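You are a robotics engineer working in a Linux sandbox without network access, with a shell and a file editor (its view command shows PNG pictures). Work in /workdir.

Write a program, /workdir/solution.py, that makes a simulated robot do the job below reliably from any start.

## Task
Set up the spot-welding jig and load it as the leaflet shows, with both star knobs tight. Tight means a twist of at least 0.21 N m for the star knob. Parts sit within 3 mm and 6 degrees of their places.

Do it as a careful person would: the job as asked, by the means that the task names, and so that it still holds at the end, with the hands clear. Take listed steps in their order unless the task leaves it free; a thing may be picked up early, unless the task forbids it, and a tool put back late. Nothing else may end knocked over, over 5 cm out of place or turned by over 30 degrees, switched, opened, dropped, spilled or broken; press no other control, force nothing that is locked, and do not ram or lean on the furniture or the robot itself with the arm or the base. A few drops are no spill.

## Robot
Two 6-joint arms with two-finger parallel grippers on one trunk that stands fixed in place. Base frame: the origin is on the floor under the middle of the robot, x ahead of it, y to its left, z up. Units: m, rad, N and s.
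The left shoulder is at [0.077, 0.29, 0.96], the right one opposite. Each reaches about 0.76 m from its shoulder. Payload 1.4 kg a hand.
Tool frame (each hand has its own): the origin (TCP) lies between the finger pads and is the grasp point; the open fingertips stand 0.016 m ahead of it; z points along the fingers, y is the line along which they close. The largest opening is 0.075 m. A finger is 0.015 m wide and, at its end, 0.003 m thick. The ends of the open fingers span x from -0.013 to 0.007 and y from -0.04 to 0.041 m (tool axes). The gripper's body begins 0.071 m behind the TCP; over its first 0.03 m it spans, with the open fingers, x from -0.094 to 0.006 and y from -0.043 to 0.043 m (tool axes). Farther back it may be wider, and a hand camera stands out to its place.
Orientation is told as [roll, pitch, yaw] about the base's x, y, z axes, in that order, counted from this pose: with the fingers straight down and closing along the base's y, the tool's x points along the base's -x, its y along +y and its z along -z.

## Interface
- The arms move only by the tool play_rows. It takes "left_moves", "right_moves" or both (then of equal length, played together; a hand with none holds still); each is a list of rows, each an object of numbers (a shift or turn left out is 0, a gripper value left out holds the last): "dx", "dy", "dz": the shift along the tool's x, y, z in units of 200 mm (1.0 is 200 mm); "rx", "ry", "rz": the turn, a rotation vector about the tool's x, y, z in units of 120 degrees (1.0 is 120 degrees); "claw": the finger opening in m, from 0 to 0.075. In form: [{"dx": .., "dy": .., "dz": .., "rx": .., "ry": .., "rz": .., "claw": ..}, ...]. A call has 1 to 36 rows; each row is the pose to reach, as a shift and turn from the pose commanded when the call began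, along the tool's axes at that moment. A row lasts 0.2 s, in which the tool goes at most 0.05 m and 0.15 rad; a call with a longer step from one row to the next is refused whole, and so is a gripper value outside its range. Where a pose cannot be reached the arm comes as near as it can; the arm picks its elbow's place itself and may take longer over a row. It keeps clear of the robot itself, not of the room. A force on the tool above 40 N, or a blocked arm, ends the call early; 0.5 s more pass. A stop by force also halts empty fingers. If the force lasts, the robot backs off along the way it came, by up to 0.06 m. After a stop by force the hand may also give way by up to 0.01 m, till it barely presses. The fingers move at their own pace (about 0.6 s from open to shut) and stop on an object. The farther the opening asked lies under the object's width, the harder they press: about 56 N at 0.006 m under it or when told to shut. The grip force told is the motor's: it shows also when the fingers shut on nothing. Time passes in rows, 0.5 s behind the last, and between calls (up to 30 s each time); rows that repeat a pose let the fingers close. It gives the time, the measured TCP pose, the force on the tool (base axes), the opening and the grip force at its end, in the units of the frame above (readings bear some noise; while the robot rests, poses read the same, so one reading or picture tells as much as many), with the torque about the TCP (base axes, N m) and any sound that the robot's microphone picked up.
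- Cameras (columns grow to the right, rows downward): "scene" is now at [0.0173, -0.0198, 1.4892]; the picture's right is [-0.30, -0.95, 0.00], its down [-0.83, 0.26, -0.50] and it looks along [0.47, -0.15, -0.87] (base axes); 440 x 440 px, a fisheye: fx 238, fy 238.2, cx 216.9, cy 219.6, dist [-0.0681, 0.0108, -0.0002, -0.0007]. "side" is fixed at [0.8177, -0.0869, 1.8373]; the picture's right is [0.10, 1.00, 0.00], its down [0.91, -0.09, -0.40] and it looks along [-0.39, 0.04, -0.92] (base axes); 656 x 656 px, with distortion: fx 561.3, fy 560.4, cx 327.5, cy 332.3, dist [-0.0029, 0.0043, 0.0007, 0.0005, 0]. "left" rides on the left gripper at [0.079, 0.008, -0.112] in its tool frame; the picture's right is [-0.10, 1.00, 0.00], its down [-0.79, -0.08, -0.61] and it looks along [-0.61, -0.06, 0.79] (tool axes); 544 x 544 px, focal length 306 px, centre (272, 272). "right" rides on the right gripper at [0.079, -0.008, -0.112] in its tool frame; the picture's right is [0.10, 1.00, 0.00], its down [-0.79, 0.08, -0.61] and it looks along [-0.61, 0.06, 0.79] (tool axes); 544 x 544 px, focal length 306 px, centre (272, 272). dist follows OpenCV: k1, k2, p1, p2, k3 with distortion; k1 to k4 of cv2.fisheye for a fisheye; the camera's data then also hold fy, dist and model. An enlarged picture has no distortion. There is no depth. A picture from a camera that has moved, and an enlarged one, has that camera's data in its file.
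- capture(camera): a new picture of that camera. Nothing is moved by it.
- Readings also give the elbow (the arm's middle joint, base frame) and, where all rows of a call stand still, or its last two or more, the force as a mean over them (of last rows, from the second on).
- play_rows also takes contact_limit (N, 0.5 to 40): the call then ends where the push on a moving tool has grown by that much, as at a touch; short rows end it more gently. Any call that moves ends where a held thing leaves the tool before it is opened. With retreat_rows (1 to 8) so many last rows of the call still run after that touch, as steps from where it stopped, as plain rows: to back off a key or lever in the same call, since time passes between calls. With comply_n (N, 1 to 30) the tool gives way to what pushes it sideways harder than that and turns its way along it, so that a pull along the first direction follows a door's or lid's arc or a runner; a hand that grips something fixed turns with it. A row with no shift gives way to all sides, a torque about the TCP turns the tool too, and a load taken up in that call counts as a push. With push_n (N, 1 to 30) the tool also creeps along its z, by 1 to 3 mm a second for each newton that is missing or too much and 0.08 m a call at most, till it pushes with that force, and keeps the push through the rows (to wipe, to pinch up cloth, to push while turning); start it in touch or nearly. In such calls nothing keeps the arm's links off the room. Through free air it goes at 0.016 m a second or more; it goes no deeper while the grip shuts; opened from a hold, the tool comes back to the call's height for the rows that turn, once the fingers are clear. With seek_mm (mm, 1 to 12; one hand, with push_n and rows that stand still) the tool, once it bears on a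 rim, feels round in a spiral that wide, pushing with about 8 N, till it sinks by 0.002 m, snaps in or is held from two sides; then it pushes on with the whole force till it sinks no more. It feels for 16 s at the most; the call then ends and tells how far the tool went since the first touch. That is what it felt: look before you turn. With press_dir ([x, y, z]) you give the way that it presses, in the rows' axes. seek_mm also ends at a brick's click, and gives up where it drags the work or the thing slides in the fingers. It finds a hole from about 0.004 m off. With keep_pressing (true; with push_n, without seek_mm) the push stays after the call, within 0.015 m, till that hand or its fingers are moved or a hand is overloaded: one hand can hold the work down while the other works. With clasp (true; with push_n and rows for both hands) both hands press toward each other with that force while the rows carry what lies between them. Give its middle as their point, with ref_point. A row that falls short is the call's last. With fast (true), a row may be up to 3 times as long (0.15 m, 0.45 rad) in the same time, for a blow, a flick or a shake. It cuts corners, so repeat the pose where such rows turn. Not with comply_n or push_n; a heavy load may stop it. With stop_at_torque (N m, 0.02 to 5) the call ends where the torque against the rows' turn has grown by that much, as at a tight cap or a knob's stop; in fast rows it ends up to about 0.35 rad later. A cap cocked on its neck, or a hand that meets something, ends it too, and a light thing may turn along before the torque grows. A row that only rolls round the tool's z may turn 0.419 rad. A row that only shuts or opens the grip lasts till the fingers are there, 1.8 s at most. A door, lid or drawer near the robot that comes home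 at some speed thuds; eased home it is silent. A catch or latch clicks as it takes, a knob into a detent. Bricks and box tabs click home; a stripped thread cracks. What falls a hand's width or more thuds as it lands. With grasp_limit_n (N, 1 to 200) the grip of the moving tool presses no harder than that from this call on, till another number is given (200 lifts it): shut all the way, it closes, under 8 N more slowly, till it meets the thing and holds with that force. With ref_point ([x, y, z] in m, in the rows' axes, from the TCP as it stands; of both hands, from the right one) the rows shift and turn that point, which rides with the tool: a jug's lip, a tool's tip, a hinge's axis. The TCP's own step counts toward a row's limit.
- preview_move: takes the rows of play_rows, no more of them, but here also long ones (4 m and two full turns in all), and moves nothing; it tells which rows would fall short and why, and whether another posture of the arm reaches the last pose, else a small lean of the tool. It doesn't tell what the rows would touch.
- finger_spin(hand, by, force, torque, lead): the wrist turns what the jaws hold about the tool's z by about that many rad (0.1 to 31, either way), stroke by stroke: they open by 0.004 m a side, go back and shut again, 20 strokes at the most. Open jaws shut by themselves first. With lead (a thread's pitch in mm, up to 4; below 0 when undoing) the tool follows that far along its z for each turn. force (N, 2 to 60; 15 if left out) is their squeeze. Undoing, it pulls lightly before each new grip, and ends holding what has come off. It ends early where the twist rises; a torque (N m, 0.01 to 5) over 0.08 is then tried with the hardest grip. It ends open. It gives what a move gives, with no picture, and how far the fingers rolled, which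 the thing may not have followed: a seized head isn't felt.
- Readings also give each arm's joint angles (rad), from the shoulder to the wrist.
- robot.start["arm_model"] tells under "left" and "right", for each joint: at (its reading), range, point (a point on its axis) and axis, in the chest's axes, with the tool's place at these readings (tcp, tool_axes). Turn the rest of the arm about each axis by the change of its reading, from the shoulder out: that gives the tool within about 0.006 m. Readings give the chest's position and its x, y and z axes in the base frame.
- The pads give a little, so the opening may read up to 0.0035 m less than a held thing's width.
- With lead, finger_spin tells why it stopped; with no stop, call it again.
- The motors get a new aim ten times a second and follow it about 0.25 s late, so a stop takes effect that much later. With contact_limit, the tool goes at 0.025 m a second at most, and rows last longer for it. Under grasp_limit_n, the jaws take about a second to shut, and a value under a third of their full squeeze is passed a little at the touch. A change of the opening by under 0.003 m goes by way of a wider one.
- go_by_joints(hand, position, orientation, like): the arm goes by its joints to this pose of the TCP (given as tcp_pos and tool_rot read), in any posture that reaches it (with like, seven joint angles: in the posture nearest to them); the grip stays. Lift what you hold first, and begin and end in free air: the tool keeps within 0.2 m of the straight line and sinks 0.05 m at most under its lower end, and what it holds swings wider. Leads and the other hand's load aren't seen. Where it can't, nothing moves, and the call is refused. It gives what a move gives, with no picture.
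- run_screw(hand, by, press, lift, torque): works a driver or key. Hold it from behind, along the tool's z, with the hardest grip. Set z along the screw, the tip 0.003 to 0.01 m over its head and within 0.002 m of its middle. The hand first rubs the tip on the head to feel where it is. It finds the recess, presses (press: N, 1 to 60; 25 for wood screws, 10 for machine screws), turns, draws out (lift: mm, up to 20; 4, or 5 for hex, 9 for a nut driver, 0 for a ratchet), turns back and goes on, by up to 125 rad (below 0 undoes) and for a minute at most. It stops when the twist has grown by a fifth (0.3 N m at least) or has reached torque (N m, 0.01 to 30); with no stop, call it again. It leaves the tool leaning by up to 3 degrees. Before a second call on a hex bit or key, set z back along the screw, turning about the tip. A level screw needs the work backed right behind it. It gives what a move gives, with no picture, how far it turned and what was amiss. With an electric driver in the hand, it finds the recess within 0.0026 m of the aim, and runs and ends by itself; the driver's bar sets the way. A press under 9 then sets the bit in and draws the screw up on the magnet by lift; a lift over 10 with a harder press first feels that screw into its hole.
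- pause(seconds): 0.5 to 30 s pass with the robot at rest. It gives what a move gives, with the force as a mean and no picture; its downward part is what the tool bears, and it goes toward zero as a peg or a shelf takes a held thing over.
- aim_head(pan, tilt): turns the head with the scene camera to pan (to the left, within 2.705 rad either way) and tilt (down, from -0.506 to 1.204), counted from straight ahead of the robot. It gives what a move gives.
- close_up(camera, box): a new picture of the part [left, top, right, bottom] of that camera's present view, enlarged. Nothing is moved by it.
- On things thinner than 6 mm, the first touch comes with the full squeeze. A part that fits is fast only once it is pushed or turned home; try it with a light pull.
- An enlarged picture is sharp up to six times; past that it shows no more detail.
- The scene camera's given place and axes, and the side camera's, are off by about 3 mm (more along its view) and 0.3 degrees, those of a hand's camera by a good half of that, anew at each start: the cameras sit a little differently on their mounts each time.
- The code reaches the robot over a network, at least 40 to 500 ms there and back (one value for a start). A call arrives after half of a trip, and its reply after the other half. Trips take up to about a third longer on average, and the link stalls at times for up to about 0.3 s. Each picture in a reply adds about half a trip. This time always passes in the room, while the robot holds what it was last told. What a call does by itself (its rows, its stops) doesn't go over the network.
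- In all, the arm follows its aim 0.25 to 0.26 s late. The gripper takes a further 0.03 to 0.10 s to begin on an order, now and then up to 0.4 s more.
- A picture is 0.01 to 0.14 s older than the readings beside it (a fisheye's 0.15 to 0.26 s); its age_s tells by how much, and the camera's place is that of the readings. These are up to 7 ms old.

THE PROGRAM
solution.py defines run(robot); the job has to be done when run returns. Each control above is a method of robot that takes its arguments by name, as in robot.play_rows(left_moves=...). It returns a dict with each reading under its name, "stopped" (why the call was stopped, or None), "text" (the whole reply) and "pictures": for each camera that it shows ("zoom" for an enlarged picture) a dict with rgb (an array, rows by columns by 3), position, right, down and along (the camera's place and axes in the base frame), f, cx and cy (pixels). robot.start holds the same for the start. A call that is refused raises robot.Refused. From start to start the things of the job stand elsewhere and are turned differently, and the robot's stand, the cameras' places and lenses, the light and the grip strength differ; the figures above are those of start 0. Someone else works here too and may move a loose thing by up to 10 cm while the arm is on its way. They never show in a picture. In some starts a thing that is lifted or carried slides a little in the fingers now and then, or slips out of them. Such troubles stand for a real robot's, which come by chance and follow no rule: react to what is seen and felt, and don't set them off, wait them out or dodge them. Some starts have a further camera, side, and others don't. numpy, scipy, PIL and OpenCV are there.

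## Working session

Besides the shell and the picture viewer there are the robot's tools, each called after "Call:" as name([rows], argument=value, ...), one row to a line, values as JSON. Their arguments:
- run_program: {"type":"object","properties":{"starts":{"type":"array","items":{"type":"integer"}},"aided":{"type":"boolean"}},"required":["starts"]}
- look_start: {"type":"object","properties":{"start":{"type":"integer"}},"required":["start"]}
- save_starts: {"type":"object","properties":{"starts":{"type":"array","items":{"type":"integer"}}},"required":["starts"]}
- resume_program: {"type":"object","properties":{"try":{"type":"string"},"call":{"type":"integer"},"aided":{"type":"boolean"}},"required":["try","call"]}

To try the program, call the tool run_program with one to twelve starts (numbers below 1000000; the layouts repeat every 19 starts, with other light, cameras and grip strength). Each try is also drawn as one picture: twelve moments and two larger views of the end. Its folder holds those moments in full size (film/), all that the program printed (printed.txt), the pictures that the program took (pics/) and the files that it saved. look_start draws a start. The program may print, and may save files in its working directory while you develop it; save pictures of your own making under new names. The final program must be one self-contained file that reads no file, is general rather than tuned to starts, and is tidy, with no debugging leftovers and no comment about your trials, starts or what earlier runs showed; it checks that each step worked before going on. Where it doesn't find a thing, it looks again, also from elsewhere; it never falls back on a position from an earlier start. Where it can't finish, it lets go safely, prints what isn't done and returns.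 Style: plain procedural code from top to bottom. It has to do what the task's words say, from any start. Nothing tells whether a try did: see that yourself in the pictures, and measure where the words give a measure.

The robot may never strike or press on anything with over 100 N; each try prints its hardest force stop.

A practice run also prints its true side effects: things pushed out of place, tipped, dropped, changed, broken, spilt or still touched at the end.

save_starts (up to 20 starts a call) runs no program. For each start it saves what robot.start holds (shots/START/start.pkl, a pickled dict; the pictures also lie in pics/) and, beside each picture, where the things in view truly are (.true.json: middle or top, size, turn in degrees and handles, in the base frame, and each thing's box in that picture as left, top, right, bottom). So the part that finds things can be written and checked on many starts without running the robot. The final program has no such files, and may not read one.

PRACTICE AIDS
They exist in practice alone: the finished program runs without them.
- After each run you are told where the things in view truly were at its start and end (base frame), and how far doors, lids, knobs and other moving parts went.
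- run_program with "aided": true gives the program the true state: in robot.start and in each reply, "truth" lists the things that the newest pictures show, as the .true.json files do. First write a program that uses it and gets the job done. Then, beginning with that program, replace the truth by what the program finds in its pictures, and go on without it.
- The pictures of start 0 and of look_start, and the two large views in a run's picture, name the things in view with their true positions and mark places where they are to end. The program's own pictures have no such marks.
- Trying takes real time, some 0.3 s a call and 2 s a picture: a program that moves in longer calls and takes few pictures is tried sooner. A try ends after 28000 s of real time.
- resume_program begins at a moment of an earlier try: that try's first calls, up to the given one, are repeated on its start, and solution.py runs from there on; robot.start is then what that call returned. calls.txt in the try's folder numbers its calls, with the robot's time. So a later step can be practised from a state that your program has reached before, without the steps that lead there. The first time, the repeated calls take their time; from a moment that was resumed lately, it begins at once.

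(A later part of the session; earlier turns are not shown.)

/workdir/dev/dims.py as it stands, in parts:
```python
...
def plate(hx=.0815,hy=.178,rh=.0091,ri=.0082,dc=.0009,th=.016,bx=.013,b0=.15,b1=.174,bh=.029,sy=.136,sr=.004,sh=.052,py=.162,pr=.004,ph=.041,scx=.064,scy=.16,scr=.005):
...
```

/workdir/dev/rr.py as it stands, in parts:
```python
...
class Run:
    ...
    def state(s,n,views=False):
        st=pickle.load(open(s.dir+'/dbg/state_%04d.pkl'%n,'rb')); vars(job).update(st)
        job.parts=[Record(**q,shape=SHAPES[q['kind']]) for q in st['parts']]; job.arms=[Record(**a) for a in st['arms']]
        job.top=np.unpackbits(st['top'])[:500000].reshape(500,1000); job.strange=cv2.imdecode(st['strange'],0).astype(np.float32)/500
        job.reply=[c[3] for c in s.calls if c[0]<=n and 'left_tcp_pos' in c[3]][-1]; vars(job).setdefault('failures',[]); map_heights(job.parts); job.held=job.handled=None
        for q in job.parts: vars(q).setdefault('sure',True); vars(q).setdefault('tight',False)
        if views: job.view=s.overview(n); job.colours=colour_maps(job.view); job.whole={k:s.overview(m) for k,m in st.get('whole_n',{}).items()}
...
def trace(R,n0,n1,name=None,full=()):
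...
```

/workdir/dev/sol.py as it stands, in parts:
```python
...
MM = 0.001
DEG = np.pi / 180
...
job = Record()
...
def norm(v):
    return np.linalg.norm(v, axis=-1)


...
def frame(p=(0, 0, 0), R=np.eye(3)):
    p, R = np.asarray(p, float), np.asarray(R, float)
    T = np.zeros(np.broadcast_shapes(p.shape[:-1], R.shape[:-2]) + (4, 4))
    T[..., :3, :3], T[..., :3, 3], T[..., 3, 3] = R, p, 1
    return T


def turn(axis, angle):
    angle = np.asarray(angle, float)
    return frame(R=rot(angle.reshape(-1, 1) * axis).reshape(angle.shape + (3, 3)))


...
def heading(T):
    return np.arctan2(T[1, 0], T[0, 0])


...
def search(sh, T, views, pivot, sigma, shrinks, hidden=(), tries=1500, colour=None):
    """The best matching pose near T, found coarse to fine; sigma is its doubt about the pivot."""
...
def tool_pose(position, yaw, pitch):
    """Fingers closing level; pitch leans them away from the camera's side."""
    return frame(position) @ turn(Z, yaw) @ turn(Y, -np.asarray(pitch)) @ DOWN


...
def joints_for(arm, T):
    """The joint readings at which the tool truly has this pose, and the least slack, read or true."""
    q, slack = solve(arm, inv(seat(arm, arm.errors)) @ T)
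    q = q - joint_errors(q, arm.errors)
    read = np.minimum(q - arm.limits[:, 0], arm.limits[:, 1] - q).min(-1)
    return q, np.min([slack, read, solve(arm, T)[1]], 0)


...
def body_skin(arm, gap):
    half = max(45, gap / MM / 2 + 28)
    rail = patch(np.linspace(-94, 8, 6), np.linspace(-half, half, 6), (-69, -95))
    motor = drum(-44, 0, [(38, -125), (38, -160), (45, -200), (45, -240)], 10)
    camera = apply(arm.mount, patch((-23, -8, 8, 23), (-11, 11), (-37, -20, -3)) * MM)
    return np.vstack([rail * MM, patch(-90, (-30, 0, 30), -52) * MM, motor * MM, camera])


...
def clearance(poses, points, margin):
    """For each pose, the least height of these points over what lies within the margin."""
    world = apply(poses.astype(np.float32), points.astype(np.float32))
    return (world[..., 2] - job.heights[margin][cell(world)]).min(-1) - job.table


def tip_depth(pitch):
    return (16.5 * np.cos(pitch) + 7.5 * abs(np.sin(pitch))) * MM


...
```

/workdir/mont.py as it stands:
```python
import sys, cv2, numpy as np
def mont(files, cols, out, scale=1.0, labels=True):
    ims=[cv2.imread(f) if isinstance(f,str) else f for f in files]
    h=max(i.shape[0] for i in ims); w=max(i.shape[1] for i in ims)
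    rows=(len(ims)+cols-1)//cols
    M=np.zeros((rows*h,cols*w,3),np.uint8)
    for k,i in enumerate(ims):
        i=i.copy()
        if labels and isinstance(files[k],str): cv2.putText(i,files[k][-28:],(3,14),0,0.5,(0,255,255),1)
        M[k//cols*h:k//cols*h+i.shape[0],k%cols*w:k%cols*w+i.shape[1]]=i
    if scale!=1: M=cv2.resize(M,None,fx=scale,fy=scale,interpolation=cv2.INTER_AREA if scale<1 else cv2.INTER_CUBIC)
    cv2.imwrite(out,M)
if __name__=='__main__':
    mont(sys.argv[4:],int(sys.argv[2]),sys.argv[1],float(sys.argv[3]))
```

```bash
cd /workdir; for s in 19 36; do echo "=== $s"; awk '/HOP knob/{p=1} p' runs/018_start$s/log.txt | grep -v "stroke True" | sed -e 's/; the commanded pose is now the measured one//; s/  */ /g' | cut -c1-170 | head -90; done
```

```text
=== 19
 377 903 HOP knob right [0.27 0.12 0.76] yaw127 p10 s0 -> right [ 0.46 -0.23 0.83] yaw-15 p10 s0 seat cost 0.8 w 31 real 915
 380 920 look knob [0.4 1.1 2.4 0.1 0.1 0.1] share 0.93 n 161 slack 0.25
 382 926 settle [ 0.4 1.3 2.4 0.3 -0.1 0.1] sag [-0. 2. 1. -0. -1. -1.]
 383 928 fingers 0 -> 32.7 55.6
 384 930 rise True sag [ 2. -6. 1. -2. -2. -2.]
 385 930 inhand [ 1.2 0.5 1.2 -0.3 0.2 0.2] share 0.91 n 149
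 387 938 settle [-0.9 0.2 -0.6 -0.2 0.2 -0. ] sag [ 1. -7. 1. -3. 0. -1.]
 388 938 inhand [-0.3 0.1 0.4 -0.1 -0.2 0.1] share 0.93 n 150
 388 938 jig right [ 0.1 0.1 0.1 -0.2 0.2 0.1] share 0.93 n 286
 391 945 settle [-1.6 0.1 -1.6 -0. 0.4 -0. ] sag [ 1. -2. 1. -1. -1. 0.]
 393 964 NOTE play_rows ['the right tool went since the first touch: [0.0009, 0.0011, 0.0]']
 393 964 home True [ 2.9 2.6 0.3 -2.3 -0.6 -0.2] F [-5.8, -1.2, 10.2]
 394 965 NOTE go_by_joints []
 396 971 fingers 48 -> 47.4 0.0
 398 978 fingers 0 -> 11.2 55.7
 398 978 NOTE screwed False z 48.7
 400 981 fingers 48 -> 48.2 0.0
 401 984 TEXT heard: thud, thud
 402 984 look knob None share 0.40 n 165 slack 0.41
 402 984 RESULT False 
 408 994 survey lack ['knob'] 
 411 1012 NOTE identify knob [1031. 214.] None share 0.51 n 295
 415 1012 survey lack ['knob'] 
 418 1031 NOTE identify knob [1031. 213.] None share 0.55 n 297
 422 1031 survey lack ['knob'] 
 425 1050 NOTE identify knob [1030. 214.] None share 0.57 n 298
 429 1050 survey lack ['knob'] 
 432 1070 NOTE identify knob [1027. 214.] None share 0.44 n 338
 436 1070 survey lack ['knob'] 
 436 1070 HOP knob left [0.27 0.24 0.76] yaw-87 p10 s0 -> left [0.46 0.04 0.83] yaw-75 p10 s0 seat cost 1.0 w 31 real 1085
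 439 1085 look knob [-0.4 0.7 0.5 0. 0. -0.6] share 0.93 n 161 slack 0.56
 441 1091 fingers 0 -> 32.3 55.9
 442 1094 rise True sag [-3. 3. -5. 2. 3. 2.]
 443 1094 inhand [-0. 0.1 0.6 -0.2 0.1 0.1] share 0.97 n 143
 445 1101 settle [-0.1 -0.9 0.3 -0.1 -0. -0. ] sag [-3. 3. -5. 2. 3. 1.]
 446 1101 inhand [-0.1 0.1 0.1 -0.1 -0.1 0.1] share 0.99 n 143
 446 1101 jig left [ 0. -0.5 0. 0. 0. -0.1] share 0.89 n 166
 447 1104 settle [ 0.2 -0.8 0.2 0.1 -0.4 0.1] sag [-1. 4. -6. 4. 1. -1.]
 448 1106 home True [-0.5 -0.4 0. 0.3 0.2 0.2] F [-0.5, 0.2, 3.3]
 450 1112 fingers 48 -> 47.6 0.0
 452 1119 fingers 0 -> 32.7 56.4
 454 1126 fingers 48 -> 47.5 0.1
 456 1134 fingers 0 -> 33.1 56.3
 458 1142 fingers 48 -> 47.5 0.0
 460 1149 fingers 0 -> 32.6 55.9
 462 1156 fingers 48 -> 47.6 0.1
 464 1164 fingers 0 -> 32.9 56.0
 466 1171 fingers 48 -> 47.7 0.0
 468 1178 fingers 0 -> 32.7 56.4
 470 1186 fingers 48 -> 47.9 0.0
 472 1193 fingers 0 -> 32.9 56.2
 474 1201 fingers 48 -> 47.9 0.2
 476 1208 fingers 0 -> 32.9 55.9
 478 1215 fingers 48 -> 47.7 0.0
 480 1223 fingers 0 -> 33.0 55.9
 482 1230 fingers 48 -> 48.2 0.0
 484 1238 fingers 0 -> 33.0 56.7
 486 1245 fingers 48 -> 48.2 0.1
 488 1253 fingers 0 -> 33.5 55.9
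 490 1261 fingers 48 -> 48.3 0.2
 492 1268 fingers 0 -> 33.2 56.1
 494 1276 fingers 48 -> 48.0 0.1
 496 1283 fingers 0 -> 33.3 56.1
 497 1288 STOP play_rows stopped in row 16 (left hand): the torque grew by the amount asked
 497 1288 stroke False [-4.8 1.3 -3.3 1. 1.7 84.2] z 59.4 [([0.46, 0.036, 0.808], -121.0)] F [0.4, 0.6, 0.6] M [-0.18, 0.12, -0.1] gap 33.3
 498 1289 fingers 48 -> 48.3 0.0
 499 1290 NOTE go_by_joints []
 501 1294 fingers 0 -> 33.2 55.8
 502 1295 STOP play_rows stopped in row 3 (left hand): the torque grew by the amount asked
 502 1295 stroke False [ -5.2 -4.6 -2.6 1. 3.5 140.8] z 59.6 [([0.46, 0.036, 0.808], -124.0)] F [0.1, 1.2, -0.3] M [-0.27, -0.08, -0.1] gap 33.2
 502 1295 NOTE screwed True z 41.4
 504 1297 fingers 48 -> 48.5 0.0
 506 1300 look knob [ 0.5 0.9 1.2 -0.1 -0.1 7.6] share 0.92 n 163 slack 0.20
 506 1300 RESULT True tight
 507 1301 NOTE go_by_joints []
 513 1311 survey lack ['knob'] 
 513 1311 NOTE idle knob
 517 1311 survey lack ['knob'] 
 517 1311 NOTE idle knob
 521 1311 survey lack ['knob'] 
 521 1311 NOTE idle knob
 525 1311 survey lack ['knob'] 
 525 1311 NOTE idle knob
 529 1311 survey lack ['knob'] 
 529 1311 END real 1340
=== 36
 402 993 HOP knob left [0.44 0.14 0.77] yaw29 p20 s-7 -> left [0.55 0.14 0.83] yaw-15 p20 s0 seat cost 2.4 w 31 real 989
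 405 1007 look knob [-0.4 0.6 0.7 0. -0.1 -0.2] share 0.90 n 157 slack 0.81
 408 1016 settle [-1.2 0.5 -0.5 -0. 0.1 -0.3] sag [-1. 1. -9. 7. 1. 4.]
 409 1018 fingers 0 -> 33.2 54.3
 410 1020 rise True sag [ -2. -4. -10. 1. 1. 5.]
 411 1020 inhand [ 1. 1.7 1.9 -6.1 -0.3 2.2] share 0.92 n 144
 413 1026 settle [-0.4 -1.2 2.4 -0.2 -0.5 -0.2] sag [ -1. 2. -17. 8. 1. 5.]
 414 1026 inhand [-0.3 0. 0.3 0. -0.2 0.1] share 0.92 n 144
 414 1026 jig left [ 0.1 0.2 -0.4 0.1 0. -0. ] share 0.93 n 146
 416 1031 settle [ 0.1 -0.4 1.4 0.2 -0.1 0.1] sag [ 1. 5. -19. 9. -2. 5.]
 417 1033 home True [ 0.2 -0.6 -0.8 0.2 -0.1 0.2] F [0.8, -0.3, 3.4]
 419 1038 fingers 48 -> 48.3 0.1
 421 1044 fingers 0 -> 32.7 54.2
 423 1050 fingers 48 -> 47.6 0.2
 425 1056 fingers 0 -> 32.6 53.9
 427 1062 fingers 48 -> 47.8 0.1
 429 1067 fingers 0 -> 33.0 53.9
 431 1073 fingers 48 -> 47.8 0.1
 433 1078 fingers 0 -> 33.1 53.7
 435 1084 fingers 48 -> 47.7 0.0
 437 1090 fingers 0 -> 33.1 53.9
 439 1096 fingers 48 -> 47.7 0.0
 441 1102 fingers 0 -> 33.3 54.1
 443 1108 fingers 48 -> 47.9 0.1
 445 1114 fingers 0 -> 33.4 54.3
 447 1120 fingers 48 -> 47.8 0.1
 449 1126 fingers 0 -> 33.2 54.2
 451 1131 fingers 48 -> 47.8 0.1
 453 1138 fingers 0 -> 33.1 54.1
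 455 1143 fingers 48 -> 48.0 0.1
 457 1149 fingers 0 -> 32.8 54.0
 459 1155 fingers 48 -> 47.9 0.0
 461 1161 fingers 0 -> 33.0 53.9
 463 1167 fingers 48 -> 47.9 0.0
 465 1173 fingers 0 -> 32.9 53.9
 467 1179 fingers 48 -> 48.0 0.1
 469 1185 fingers 0 -> 33.1 54.2
 471 1191 fingers 48 -> 47.9 0.0
 473 1196 fingers 0 -> 33.0 54.3
 475 1202 fingers 48 -> 48.0 0.0
 477 1208 fingers 0 -> 33.3 53.8
 479 1214 fingers 48 -> 47.7 0.1
 481 1220 fingers 0 -> 33.0 53.8
 483 1226 fingers 48 -> 48.0 0.0
 485 1231 fingers 0 -> 33.1 54.0
 487 1237 fingers 48 -> 47.6 0.0
 489 1243 fingers 0 -> 33.1 54.3
 490 1248 STOP play_rows stopped in row 15 (left hand): the torque grew by the amount asked
 490 1248 stroke False [-2.2 0.2 5. -1.6 -0.3 30.8] z 67.7 [([0.56, 0.136, 0.808], -106.0)] F [1.1, -0.4, 0.7] M [0.11, -0.13, -0.06] gap 33.0
 491 1249 fingers 48 -> 47.8 0.0
 492 1250 NOTE go_by_joints []
 494 1254 fingers 0 -> 33.0 54.0
 495 1255 STOP play_rows stopped in row 3 (left hand): the torque grew by the amount asked
 495 1255 stroke False [-4.7 -2.3 8.8 -6.3 1.2 87. ] z 69.6 [([0.56, 0.136, 0.808], -110.0)] F [-3.0, 1.2, -0.8] M [0.25, 0.18, -0.1] gap 33.0
 495 1255 NOTE screwed True z 41.0
 497 1258 fingers 48 -> 47.9 0.1
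 499 1260 look knob [ 0.2 1. 1.8 0. -0.1 0.7] share 0.89 n 161 slack 0.19
 499 1260 RESULT True tight
 500 1262 NOTE go_by_joints []
 506 1272 survey lack [] 
 506 1272 HOP knob left [0.72 0.22 0.77] yaw-10 p47 s0 -> left [ 0.39 -0.05 0.77] yaw-30 p47 s0 stage odd cost 13.5 w 31 real 1318
 509 1289 look knob [ 1.5 -0.6 0.8 -0. 0. 0.3] share 0.84 n 142 slack 0.07
 512 1298 settle [ 0.1 0.6 0.4 0. -0.1 0.1] sag [-1. -1. -3. 3. -1. 0.]
 513 1300 fingers 0 -> 0.1 41.6
 515 1302 fingers 44 -> 43.4 0.1
 516 1305 RESULT staged 
 522 1318 survey lack ['knob'] 
 527 1343 NOTE identify knob [699. 40.] (array([0.76, 0.22, 0.76]), 'up', array([0.02, 0.03, 1. ])) share 0.94 n 311
 531 1343 survey lack [] kno:0.72
 531 1343 HOP knob left [0.74 0.22 0.77] yaw-3 p51 s2 -> left [ 0.39 -0.05 0.77] yaw-30 p50 s0 stage odd cost 19.8 w 31 real 1386
 533 1360 STOP play_rows stopped in row 12 (left hand): the force on the tool passed its limit at 40 N (the readings are from after the stop)
 535 1363 fingers 44 -> 43.7 0.1
 536 1365 RESULT staged 
 537 1366 NOTE go_by_joints ['stops so far: 1, the hardest at 40 N']
 543 1377 survey lack [] kno:0.71
 543 1377 HOP knob left [0.74 0.22 0.77] yaw-3 p51 s2 -> left [ 0.38 -0.05 0.77] yaw-30 p50 s0 stage odd cost 21.3 w 31 real 1416
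 546 1394 look knob [ 5.5 1.2 -9.5 -0.1 0.3 -1.1] share 0.84 n 142 slack 0.05
 547 1397 settle [-0.3 -0.8 1.3 -0.1 -0.1 -0.3] sag [ 0. 3. -4. 2. 2. 1.]
 548 1397 look knob [ 1.6 0.9 5.6 -0.1 0.1 -0.5] share 0.89 n 142 slack 0.06
 549 1400 settle [ 0.7 0.5 0.4 0.1 -0.3 0. ] sag [-0. 4. -6. 7. 1. 1.]
 550 1400 look knob [-1.3 -1.3 0.3 -0.2 0.2 0.2] share 0.86 n 142 slack 0.05
 552 1406 fingers 0 -> 0.1 41.5
 554 1409 fingers 44 -> 43.4 0.0
 555 1411 RESULT staged 
 561 1424 survey lack [] kno:0.71
 561 1424 NOTE idle knob
 565 1424 survey lack [] kno:0.71
 565 1424 NOTE idle knob
 569 1424 survey lack [] kno:0.71
 569 1424 NOTE idle knob
```

```bash
cd /workdir && for s in 20 30 31 33 37 23 19 36; do echo "== $s"; grep -E "STOP|TEXT|None share|False|END|Error|NOTE|audit|lack \['|\?[01]" runs/018_start$s/log.txt | grep -v "stroke\|torque grew\|go_by_joints\|NOTE play_rows" | sed -e 's/; the commanded pose is now the measured one//; s/  */ /g; s/left/L/g; s/right/R/g; s/play_rows stopped //' | cut -c1-140 | head -24; done
```

```text
== 20
 281 721 RESULT False 
 287 734 survey lack [] cha?0.93
 292 759 NOTE identify channel [949. 164.] (array([ 0.55, -0.13, 0.75]), 'up', array([-0.01, -0. , 1. ])) share 0.94 n 390
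 457 1253 NOTE screwed True z 41.6
 537 1531 NOTE screwed True z 41.3
 548 1548 END real 1552
== 30
 11 7 survey lack ['knob'] 
 84 219 STOP in row 1 (L hand): the force on the tool passed its limit at 40 N (the readings are from after the stop)
 108 280 STOP in row 2 (L hand): it sank and bears again, or is held from two sides
 199 475 STOP in row 2 (L hand): it sank and bears again, or is held from two sides
 238 554 survey lack [] str?0.74
 260 602 survey lack [] str?0.74
 283 658 survey lack [] str?0.74
 301 709 RESULT False 
 307 720 survey lack [] cha?1.15 str?0.74
 312 741 NOTE identify channel [807. 199.] (array([0.46, 0.05, 0.8 ]), 'up', array([-0. , 0.01, 1. ])) share 0.97 n 371
 316 741 survey lack [] str?0.74
 321 763 NOTE identify strap [944. 144.] (array([ 0.57, -0.12, 0.76]), 'up', array([-0.22, 0.17, 0.96])) share 0.94 n 347
 372 871 survey lack [] str?1.33
 377 894 NOTE identify strap [1060. 182.] (array([ 0.52, -0.27, 0.75]), 'up', array([-0.01, 0.07, 1. ])) share 0.99 n 366
 400 940 TEXT R hand out of reach, approached as far as the arm can: row 7 (row 7: the arm can't take that pose from this posture; short by 
 474 1174 NOTE screwed True z 41.2
 500 1230 STOP in row 2 (L hand): it sank and bears again, or is held from two sides
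 655 1522 NOTE screwed True z 40.9
 666 1540 END real 1588
== 31
 127 304 STOP in row 2 (L hand): it sank and bears again, or is held from two sides
 163 373 look copper None share 0.44 n 130 slack 0.82
 165 376 look copper None share 0.51 n 104 slack 0.86
 167 378 look copper None share 0.34 n 117 slack 0.86
 169 380 look copper None share 0.34 n 122 slack 0.86
 173 387 RESULT False 
 178 394 survey lack [] cop?0.83
 181 410 NOTE identify copper [611. 322.] (array([0.33, 0.27, 0.75]), 'up', array([-0.11, 0.99, -0.02])) share 0.94 n 262
 481 1156 NOTE screwed True z 40.7
 500 1193 RESULT False 
 506 1202 survey lack [] kno?1.19
 509 1218 NOTE identify knob [340. 144.] (array([0.58, 0.67, 0.75]), 'up', array([0.02, 0.02, 1. ])) share 0.99 n 306
 582 1445 NOTE screwed True z 40.7
 593 1461 END real 1481
== 33
 195 499 STOP in row 2 (L hand): it sank and bears again, or is held from two sides
 195 499 home False [ 5.6 -2.6 3.3 -5.3 -6.4 1.7] F [0.3, -0.7, 0.3]
 208 532 STOP in row 2 (L hand): it sank and bears again, or is held from two sides
 208 532 home False [ 9.6 -3.2 7.3 -3.6 -0.7 1.4] F [0.4, -0.2, 1.9]
 223 563 home False [ 8.4 -6.6 53. -5. -3.9 4.4] F [1.2, 2.3, 8.7]
 226 569 NOTE set aside
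 235 590 RESULT False 
 241 600 survey lack [] cop?0.84
 244 616 NOTE identify copper [642. 302.] (array([0.35, 0.24, 0.76]), 'up', array([ 0.15, 0.99, -0.02])) share 0.72 n 253
 287 720 STOP in row 2 (R hand): it sank and bears again, or is held from two sides
 317 782 TEXT L hand out of reach, approached as far as the arm can: row 5 (row 5: the arm can't take that pose from this posture; short by 
 377 929 RESULT False 
 383 940 survey lack [] cha?1.01
 388 963 NOTE identify channel [1041. 98.] (array([ 0.66, -0.26, 0.75]), 'up', array([-0.01, 0.05, 1. ])) share 0.96 n 304
 453 1120 RESULT False 
 459 1131 survey lack [] str?1.34
 464 1152 NOTE identify strap [851. 298.] (array([ 0.36, -0. , 0.75]), 'up', array([-0.03, 0.11, 0.99])) share 0.98 n 366
 482 1204 STOP in row 2 (R hand): it sank and bears again, or is held from two sides
 588 1528 NOTE screwed True z 41.1
 765 1889 NOTE screwed True z 41.1
 776 1906 END real 1920
== 37
 452 1228 NOTE screwed True z 40.8
 480 1296 NOTE screwed False z 48.5
 550 1535 NOTE screwed True z 42.4
 561 1552 END real 1559
== 23
 445 1228 NOTE screwed True z 41.0
 469 1286 STOP in row 2 (L hand): it sank and bears again, or is held from two sides
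 474 1297 NOTE screwed False z 48.6
 478 1302 look knob None share 0.48 n 153 slack 0.06
 478 1302 RESULT False 
 484 1315 survey lack ['knob'] 
 489 1339 NOTE identify knob [933. 189.] (array([ 0.46, -0.1 , 0.82]), 'up', array([-0.31, 0.59, 0.75])) share 0.88 n 290
 561 1584 NOTE screwed True z 41.5
 572 1602 END real 1640
== 19
 398 978 NOTE screwed False z 48.7
 401 984 TEXT heard: thud, thud
 402 984 look knob None share 0.40 n 165 slack 0.41
 402 984 RESULT False 
 408 994 survey lack ['knob'] 
 411 1012 NOTE identify knob [1031. 214.] None share 0.51 n 295
 415 1012 survey lack ['knob'] 
 418 1031 NOTE identify knob [1031. 213.] None share 0.55 n 297
 422 1031 survey lack ['knob'] 
 425 1050 NOTE identify knob [1030. 214.] None share 0.57 n 298
 429 1050 survey lack ['knob'] 
 432 1070 NOTE identify knob [1027. 214.] None share 0.44 n 338
 436 1070 survey lack ['knob'] 
 502 1295 NOTE screwed True z 41.4
 513 1311 survey lack ['knob'] 
 513 1311 NOTE idle knob
 517 1311 survey lack ['knob'] 
 517 1311 NOTE idle knob
 521 1311 survey lack ['knob'] 
 521 1311 NOTE idle knob
 525 1311 survey lack ['knob'] 
 525 1311 NOTE idle knob
 529 1311 survey lack ['knob'] 
 529 1311 END real 1340
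== 36
 233 588 STOP in row 2 (R hand): it sank and bears again, or is held from two sides
 329 821 NOTE set aside
 338 838 RESULT False 
 344 848 survey lack [] str?1.30
 347 866 NOTE identify strap [684. 278.] (array([0.38, 0.19, 0.75]), 'up', array([ 0.01, -0.01, 1. ])) share 0.97 n 372
 495 1255 NOTE screwed True z 41.0
 522 1318 survey lack ['knob'] 
 527 1343 NOTE identify knob [699. 40.] (array([0.76, 0.22, 0.76]), 'up', array([0.02, 0.03, 1. ])) share 0.94 n 311
 533 1360 STOP in row 12 (L hand): the force on the tool passed its limit at 40 N (the readings are from after the stop)
 561 1424 NOTE idle knob
 565 1424 NOTE idle knob
 569 1424 NOTE idle knob
 573 1424 NOTE idle knob
 577 1424 END real 1481
```

```bash
cd /workdir && show(){ awk -v a=$2 -v b=$3 '$1>=a && $1<=b' runs/018_start$1/log.txt | sed -e 's/; the commanded pose is now the measured one//; s/  */ /g' | cut -c1-200; }; echo 37; show 37 462 500 | grep -v "fingers 48"| head -24; echo 23; show 23 455 500 | head -32; echo 19; show 19 393 396
```

```text
37
 462 1243 survey lack [] 
 462 1243 HOP knob left [0.6 0.23 0.77] yaw-67 p20 s7 -> left [0.45 0.07 0.83] yaw-30 p20 s0 seat cost 2.6 w 31 real 1237
 465 1258 look knob [-0.1 -0.7 0.1 0.1 0. 0.6] share 0.91 n 162 slack 0.11
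 467 1265 settle [ 1. 0.5 2.7 0.1 -0.3 0.1] sag [-0. 3. -1. 1. -1. -0.]
 468 1267 fingers 0 -> 32.8 58.2
 469 1270 rise True sag [ -2. -3. -12. 9. 1. 1.]
 470 1270 inhand [ 0.1 -1.5 1.8 6.2 -0.2 -2.1] share 0.91 n 137
 472 1276 settle [ 1.6 -0.5 3. -0.1 -0.2 0.1] sag [-2. -2. -8. 6. 0. 1.]
 473 1276 inhand [-0.2 0.1 0.4 -0.1 -0.2 0.2] share 0.95 n 137
 473 1276 jig left [-0.1 0.1 -0.3 0. 0.1 -0.1] share 0.92 n 127
 475 1282 settle [-0.5 -0.6 0.1 -0.1 0.1 -0.1] sag [-2. -2. -4. 2. 0. 1.]
 476 1284 home True [ 0.6 -0.1 -0.4 -0. 0.1 0.2] F [0.3, 0.9, 2.2]
 477 1287 stroke True [0.5 1. 0.2 0.1 0.2 1.1] z 74.4 [([0.46, 0.064, 0.816], 86.0)] F [-4.9, 1.2, -1.9] M [0.11, 0.45, 0.06] gap 32.8
 480 1296 fingers 0 -> 0.0 44.2
 480 1296 NOTE screwed False z 48.5
 484 1302 look knob [ 0.7 2. 0.7 -0.1 -0.1 7.1] share 0.88 n 164 slack 0.06
 484 1302 RESULT True 
 490 1313 survey lack [] 
 490 1313 HOP tighten
 493 1326 look knob [0.3 0.6 0.8 0. 0. 2. ] share 0.92 n 162 slack 0.23
 495 1333 settle [ 0.4 0.3 -0.7 -0. -0. 0.1] sag [-1. -0. -1. 2. 0. -0.]
 496 1335 fingers 0 -> 32.7 58.2
 497 1338 stroke True [ 1.2 0.6 1.8 -0.3 -0.1 0.8] z 70.6 [([0.46, 0.064, 0.816], 32.0)] F [2.9, -2.4, 0.8] M [0.29, 0.43, 0.07] gap 32.7
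 500 1347 fingers 0 -> 32.5 58.5
23
 456 1245 survey lack [] 
 456 1245 HOP knob left [0.49 0.43 0.76] yaw74 p34 s-7 -> left [ 0.46 -0.09 0.83] yaw-45 p34 s0 seat cost 3.5 w 31 real 1253
 458 1256 look knob [ 0.3 0.3 1.9 0. -0. -0.5] share 0.96 n 144 slack 0.76
 460 1263 fingers 0 -> 32.5 51.8
 461 1265 rise True sag [ 3. -6. -2. 1. -3. -3.]
 462 1265 inhand [ 0.7 1.8 1.3 -5.1 0.2 3.2] share 0.96 n 138
 464 1275 settle [ 0.6 1.1 2.2 -0.2 0. 0. ] sag [ 1. -3. -3. 0. -1. -2.]
 465 1275 inhand [-0.1 -0.2 0.3 0.4 0.1 -0.4] share 0.92 n 142
 465 1275 jig left [-0.1 -0.3 -0.2 -0.1 -0. -0. ] share 0.91 n 126
 467 1280 settle [ 0.7 0.1 0.5 -0.2 -0.1 0. ] sag [-1. -1. -2. 0. 3. 1.]
 469 1286 NOTE play_rows ['the left tool went since the first touch: [0.0019, -0.0018, -0.0057]', 'stopped in row 2 (left hand): it sank and bears again, or is held from two sides']
 469 1286 STOP play_rows stopped in row 2 (left hand): it sank and bears again, or is held from two sides
 469 1286 home True [ 7.5 -6.4 -1.4 -1.6 -1.8 0.2] F [0.6, 0.4, 0.3]
 470 1286 NOTE go_by_joints []
 471 1290 stroke True [-0.1 -1.5 5.5 -0.3 -0.7 0.2] z 77.6 [([0.457, -0.091, 0.819], 58.0)] F [-6.8, 4.9, -0.8] M [0.03, -0.04, 0.04] gap 32.8
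 472 1291 fingers 48 -> 47.7 0.0
 474 1297 fingers 0 -> 16.2 51.9
 474 1297 NOTE screwed False z 48.6
 476 1300 fingers 48 -> 48.2 0.0
 478 1302 look knob None share 0.48 n 153 slack 0.06
 478 1302 RESULT False 
 484 1315 survey lack ['knob'] 
 489 1339 NOTE identify knob [933. 189.] (array([ 0.46, -0.1 , 0.82]), 'up', array([-0.31, 0.59, 0.75])) share 0.88 n 290
 493 1339 survey lack [] 
 493 1339 HOP knob right [ 0.47 -0.1 0.83] yaw-61 p-15 s2 -> right [ 0.46 -0.09 0.83] yaw30 p27 s0 seat cost 2.9 w 31 real 1346
 496 1354 look knob [ 0. 0.7 0.1 0.1 1.2 -0.5] share 0.94 n 143 slack 0.28
 498 1360 fingers 0 -> 32.9 51.9
 499 1363 rise True sag [ 0. -2. -13. 7. 3. -0.]
 500 1363 inhand [-2.6 -0.3 7.9 0.4 -5.8 0. ] share 0.99 n 137
19
 393 964 NOTE play_rows ['the right tool went since the first touch: [0.0009, 0.0011, 0.0]']
 393 964 home True [ 2.9 2.6 0.3 -2.3 -0.6 -0.2] F [-5.8, -1.2, 10.2]
 394 965 NOTE go_by_joints []
 395 970 stroke True [ 2.5 -0.5 3.7 -0.5 -0.8 0.5] z 76.2 [([0.463, -0.235, 0.819], -52.0)] F [-1.9, -0.8, 0.2] M [-0.05, -0.08, 0.05] gap 32.7
 396 971 fingers 48 -> 47.4 0.0
```

```bash
cd /workdir && cat > dev/t20.py <<'E'
from rr import *
R=Run(18,37); trace(R,462,481,'knob') if 0 else None
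import io,contextlib
b=io.StringIO()
with contextlib.redirect_stdout(b): trace(R,462,481,'star')
print('\n'.join(l[:230] for l in b.getvalue().split('\n')[-8:]))
R=Run(18,36); b=io.StringIO()
with contextlib.redirect_stdout(b): trace(R,506,515,'star')
print('\n'.join(l[:230] for l in b.getvalue().split('\n')[-8:]))
E
cd dev && python3 t20.py; ls ../runs/018_start36/dbg | grep -E "^05(0|1|4|5)"; python3 ../mont.py ../v/a.png 2 0.6 ../runs/018_start36/dbg/0509_*look.jpg ../runs/018_start36/dbg/0550_*look.jpg
```

```text
475 8 aim [451.  70. 839.] miss [ 1.04  0.26  3.84 -0.46 -0.26 -0.18] F [-1.3, 1.8, 0.8] slack 0.52 gap 32.8 [([0.46, 0.336, 0.808], 111.0), ([0.459, 0.063, 0.823], 150.0)] 
476 8 aim [452.  71. 829.] miss [ 1.97  0.46  6.44 -0.44 -0.23  0.03] F [0.3, 0.9, 2.2] slack 0.53 gap 32.8 [([0.46, 0.336, 0.808], 111.0), ([0.46, 0.064, 0.816], 150.0)] 
477 10 aim [458.  72. 835.] miss [0.5  1.04 0.23 0.07 0.15 1.05] F [-4.9, 1.2, -1.9] slack 0.35 gap 32.8 [([0.46, 0.336, 0.808], 111.0), ([0.46, 0.064, 0.816], 86.0)] 
478 3 aim [458.  72. 835.] miss [0.9  0.94 0.43 0.05 0.03 0.63] F [-2.5, 1.5, 0.2] slack 0.35 gap 48.1 [([0.46, 0.336, 0.808], 111.0), ([0.46, 0.064, 0.816], 86.0)] 
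479 28 aim [455.  63. 837.] miss [ 0.88 -1.74  3.29 -0.18 -0.8  -0.64] F [-2.3, 1.5, 1.0] slack 0.15 gap 48.1 [([0.46, 0.336, 0.808], 111.0), ([0.46, 0.064, 0.816], 86.0)] 
480 1 aim [455.  63. 837.] miss [ 2.58 -3.74  6.69 -0.89 -1.06 -0.29] F [-5.6, 3.3, 0.8] slack 0.15 gap 0.0 [([0.46, 0.336, 0.808], 111.0), ([0.46, 0.064, 0.816], 85.0)] 
481 1 aim [458.  59. 844.] miss [ 0.1  -1.    0.2  -0.14 -0.09 -0.06] F [-0.7, 0.1, 0.2] slack 0.14 gap 0.0 [([0.46, 0.336, 0.808], 111.0), ([0.46, 0.064, 0.816], 85.0)] 

508 21 aim [720. 224. 815.] miss [-1.22  2.14  5.52  0.12  0.34  0.28] F [-4.9, 0.3, 0.7] slack 0.11 gap 43.7 [([0.56, 0.136, 0.808], -110.0), ([0.744, 0.214, 0.749], -160.0)] 
510 15 aim [719. 223. 764.] miss [ 1.86  2.6  10.52  0.03 -0.58 -0.22] F [-2.0, 0.7, 1.4] slack 0.12 gap 43.7 [([0.56, 0.136, 0.808], -110.0), ([0.744, 0.214, 0.749], -160.0)] 
511 8 aim [719. 223. 763.] miss [ 1.68  2.71  4.81  0.04 -0.4  -0.09] F [-6.4, 1.0, 1.1] slack 0.12 gap 43.7 [([0.56, 0.136, 0.808], -110.0), ([0.744, 0.214, 0.749], -160.0)] 
512 9 aim [720. 222. 765.] miss [ 2.16  2.31  6.84  0.   -0.68 -0.02] F [-5.2, -0.5, 1.6] slack 0.12 gap 43.7 [([0.56, 0.136, 0.808], -110.0), ([0.744, 0.214, 0.749], -160.0)] 
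513 5 aim [720. 222. 765.] miss [ 1.66  1.91  6.54 -0.01 -0.44 -0.11] F [-5.1, 0.7, 1.6] slack 0.12 gap 0.1 [([0.56, 0.136, 0.808], -110.0), ([0.766, 0.212, 0.749], -96.0)] 
514 1 aim [721. 224. 771.] miss [ 0.9   0.5   1.7   0.03 -0.18  0.09] F [-2.0, 0.4, -0.2] slack 0.12 gap 0.1 [([0.56, 0.136, 0.808], -110.0), ([0.766, 0.212, 0.749], -96.0)] 
515 4 aim [721. 224. 771.] miss [-0.5   0.5   1.6   0.04  0.17 -0.  ] F [-4.9, 0.7, -0.3] slack 0.12 gap 43.4 [([0.56, 0.136, 0.808], -110.0), ([0.766, 0.212, 0.749], -96.0)] 

0506_107_survey.jpg
0509_108_look.jpg
0543_112_survey.jpg
0546_113_look.jpg
0548_114_look.jpg
0550_115_look.jpg
```

View /workdir/v/a.png

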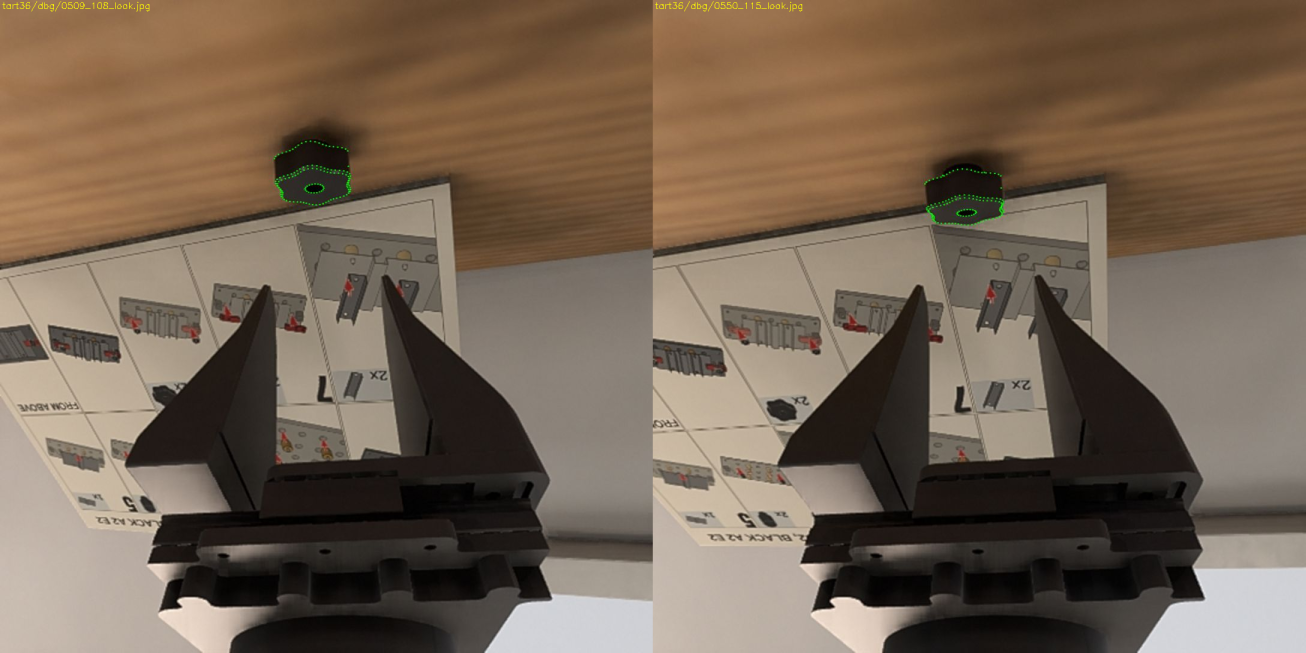

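```bash
cd /workdir && cat > dev/t21.py <<'E'
from rr import *
R=Run(18,36); R.state(506)
k=[p for p in job.parts if p.kind=='knob' and not p.seated][0]; arm=job.arms[0]
print(k.T[:3,3]*1000,heading(k.T)/DEG,arm.base,job.plate[:3,3]*1000,(arm.errors*1000).round())
c=k.T[:3,3]
for yaw in (-40,-30,-20,-10,0,10,20):
  out=[]
  for p in (44,47,50,53,56,60):
    pit=p*DEG; h=4*MM+tip_depth(pit); back=(h-13*MM)*np.tan(pit)-3*MM
    T=frame(c)@turn(Z,yaw*DEG)@tool_pose((-back,0,h),0,pit)
    out.append('%5.2f/%3.0f/%3.0f'%(joints_for(arm,T)[1],clearance(T[None],body_skin(arm,.044),10)[0]*1000,clearance(T[None],body_skin(arm,.044),2)[0]*1000))
  print(yaw,' '.join(out))
E
cd dev && python3 t21.py; cat > t22.py <<'E'
from rr import *
import re
for run,starts in ((15,(22,24,26,27,29)),(18,(19,20,23,30,31,33,36,37))):
  for s in starts:
    R=Run(run,s); L=open(R.dir+'/log.txt').read().split('\n'); kn=False; last=None
    for l in L:
        if 'HOP' in l: kn='HOP knob' in l
        if kn and ' settle ' in l: last=l
        if kn and ' home ' in l:
            n=int(l.split()[0]); seek='push_n' in R.by[n][2]; m=n-1 if seek else n
            r=R.by[m][3]; side='left' if 'left_moves' in R.by[m][2] else 'right'; tcp=np.array(r[side+'_tcp_pos']); r0=R.by[m-1][3]
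            t=min([t for t in r['truth'] if 'knob' in t['name']],key=lambda t:norm(t['centre']-tcp))
            if t['centre'][2]>.8: print(run,s,n,'seek' if seek else '    ',re.search(r'\[.*?\]',last).group(0)[:17],re.search(r'\[.*?\]',l).group(0)[:17],'moved',(tcp-r0[side+'_tcp_pos'])*1000,t['centre'],r[side+'_force'])
E
python3 t22.py
```

```text
[737.01 221.03 742.55] 49.71496291129906 [0.06 0.3  0.96] [554.11   6.29 760.55] [ 12.   5.  -5.  72. -23.  42.   6.   0.  10.  -4.   8.   7.  -3.  10. -10.   0.   0.   0.   3.  -1.  -1.  -2.]
-40 -0.14/-164/ 17 -0.10/-163/  9 -0.05/  1/  1 -0.01/ -7/ -7  0.03/-17/-17  0.08/-30/-30
-30 -0.08/ 17/ 17 -0.03/  9/  9  0.02/  1/  1  0.06/ -7/ -7  0.10/-17/-17  0.16/-30/-30
-20 -0.04/ 17/ 17  0.01/  9/  9  0.06/  1/  1  0.11/ -7/ -7  0.15/-17/-17  0.21/-30/-30
-10 -0.03/ 17/ 17  0.03/  9/  9  0.08/  1/  1  0.13/ -7/ -7  0.17/-17/-17  0.23/-30/-30
0 -0.03/ 18/ 19  0.02/ 10/ 11  0.08/  2/  3  0.12/ -6/ -5  0.17/-16/-14  0.22/-28/-27
10 -0.06/-19/-19 -0.00/-28/-28  0.05/-38/-38  0.10/-48/-48  0.14/-58/-57  0.19/-70/-70
20 -0.10/-36/-18 -0.05/-46/-27 -0.00/-55/-37  0.04/-65/-65  0.08/-74/-56  0.13/-87/-69
15 22 398      [ 0.6 -0.   0.7 - [-0.3 -0.3  0.3   moved [-0.9 -0.3 -7. ] [0.46, 0.136, 0.816] [1.1, 0.4, 3.1]
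15 22 475      [-0.7  0.1 -0.9   [0.2 0.7 0.5 0.3  moved [ 0.8  0.6 -5.2] [0.46, -0.136, 0.816] [-0.2, 0.8, 2.1]
15 24 563      [-1.2 -0.5  1.1 - [ 0.4  0.4  0.3   moved [ 1.6  0.9 -7.4] [0.46, 0.236, 0.816] [1.3, 0.8, 3.0]
15 24 640      [-0.5  0.2 -0.2 - [ 0.8 -0.  -0.2 - moved [ 1.3 -0.3 -6.5] [0.46, -0.036, 0.816] [-1.1, 1.1, 2.0]
15 26 429      [ 0.6 -0.2  1.1   [ 0.2 -0.5 -0.2   moved [-0.4 -0.3 -7.9] [0.46, 0.336, 0.816] [0.9, -1.4, 2.2]
15 26 506      [-0.3  0.3 -1.4   [-0.1  0.3 -0.2   moved [ 0.2 -0.1 -5.5] [0.46, 0.064, 0.816] [0.0, 1.2, 4.2]
15 27 377      [ 0.5 -0.4  0.4   [ 0.  -0.8  0.9 - moved [-0.5 -0.4 -6.1] [0.46, 0.236, 0.816] [-0.6, -0.5, 3.5]
15 27 454      [ 0.4 -0.  -0.3 - [ 0.4 -0.3 -0.8 - moved [ 0.  -0.4 -7.2] [0.46, -0.036, 0.816] [1.7, -0.5, 3.3]
15 29 440      [-1.3  0.3 -1.4   [ 0.2 -0.5  1.2 - moved [ 1.5 -0.8 -4. ] [0.46, 0.336, 0.816] [-1.6, -0.9, 2.5]
15 29 516      [ 0.1  0.2 -0.9 - [-0.5  0.8  0.4   moved [-0.6  0.5 -5.3] [0.46, 0.064, 0.816] [0.8, -0.2, 5.4]
18 19 393 seek [-1.6  0.1 -1.6 - [ 2.9  2.6  0.3 - moved [ 3.2  0.8 -3.2] [0.463, -0.234, 0.819] [1.6, -0.9, 4.1]
18 19 448      [ 0.2 -0.8  0.2   [-0.5 -0.4  0.    moved [-0.7  0.4 -6.8] [0.46, 0.036, 0.816] [-0.5, 0.2, 3.3]
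18 20 403      [ 0.6 -0.6  1.3 - [-0.3  0.7  0.2   moved [-0.9  1.3 -7.7] [0.46, 0.336, 0.816] [0.9, -0.5, 2.5]
18 20 482 seek [ 1.2 -1.2  1.3 - [-0.3  3.5 -1.2 - moved [-1.   0.8 -5.5] [0.461, 0.062, 0.818] [-1.1, 1.2, 3.8]
18 23 391      [ 0.6 -0.2  0.2   [-0.   0.1  0.9   moved [-0.7  0.3 -6. ] [0.46, 0.186, 0.816] [2.6, -0.2, 3.5]
18 23 469 seek [ 0.7  0.1  0.5 - [ 7.5 -6.4 -1.4 - moved [ 0.  -1.1 -3.7] [0.463, -0.089, 0.819] [-2.3, 4.0, 2.3]
18 23 507      [-0.6  0.6  0.6   [-0.6 -0.5 -0.2 - moved [ 0.  -1.  -7.5] [0.46, -0.086, 0.816] [-0.3, -1.6, 3.7]
18 30 420      [ 0.1  0.4 -1.5 - [-0.3 -0.2  0.6   moved [-0.4 -0.6 -4.4] [0.46, 0.136, 0.816] [-0.2, 0.5, 4.1]
18 30 500 seek [ 0.5 -0.1  0.4 - [-0.9  2.   0.5   moved [-0.5  0.5 -4.7] [0.461, -0.137, 0.818] [-2.0, 2.9, 3.7]
18 31 426 seek [ 0.4  0.2  1.5 - [ 0.5  1.1 -1.6 - moved [-0.3 -0.8 -6.4] [0.46, 0.336, 0.816] [0.4, -1.1, 1.6]
18 31 528      [-2.   1.1 -0.8   [-1.8  0.8  0.6   moved [ 0.1 -0.4 -5.2] [0.46, 0.064, 0.816] [-2.2, 2.6, 5.4]
18 33 530      [ 0.6  0.3  1.4   [-0.  -0.1 -0.4 - moved [-0.7 -0.5 -8.4] [0.51, -0.286, 0.816] [0.6, 1.8, 2.5]
18 33 611      [-0.2 -0.1  0.9 - [ 0.6 -0.4 -0.5 - moved [ 0.8 -0.4 -8. ] [0.51, -0.014, 0.816] [1.3, 0.3, 0.9]
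18 36 417      [ 0.1 -0.4  1.4   [ 0.2 -0.6 -0.8   moved [ 0.  -0.3 -8.7] [0.56, 0.136, 0.816] [0.8, -0.3, 3.4]
18 37 398      [ 0.5 -0.5  0.1 - [ 0.6 -0.6  0.8 - moved [ 0.1 -0.1 -5.9] [0.46, 0.336, 0.816] [1.3, -0.8, 2.5]
18 37 476      [-0.5 -0.6  0.1 - [ 0.6 -0.1 -0.4 - moved [ 1.   0.5 -7.1] [0.46, 0.064, 0.816] [0.3, 0.9, 2.2]
```

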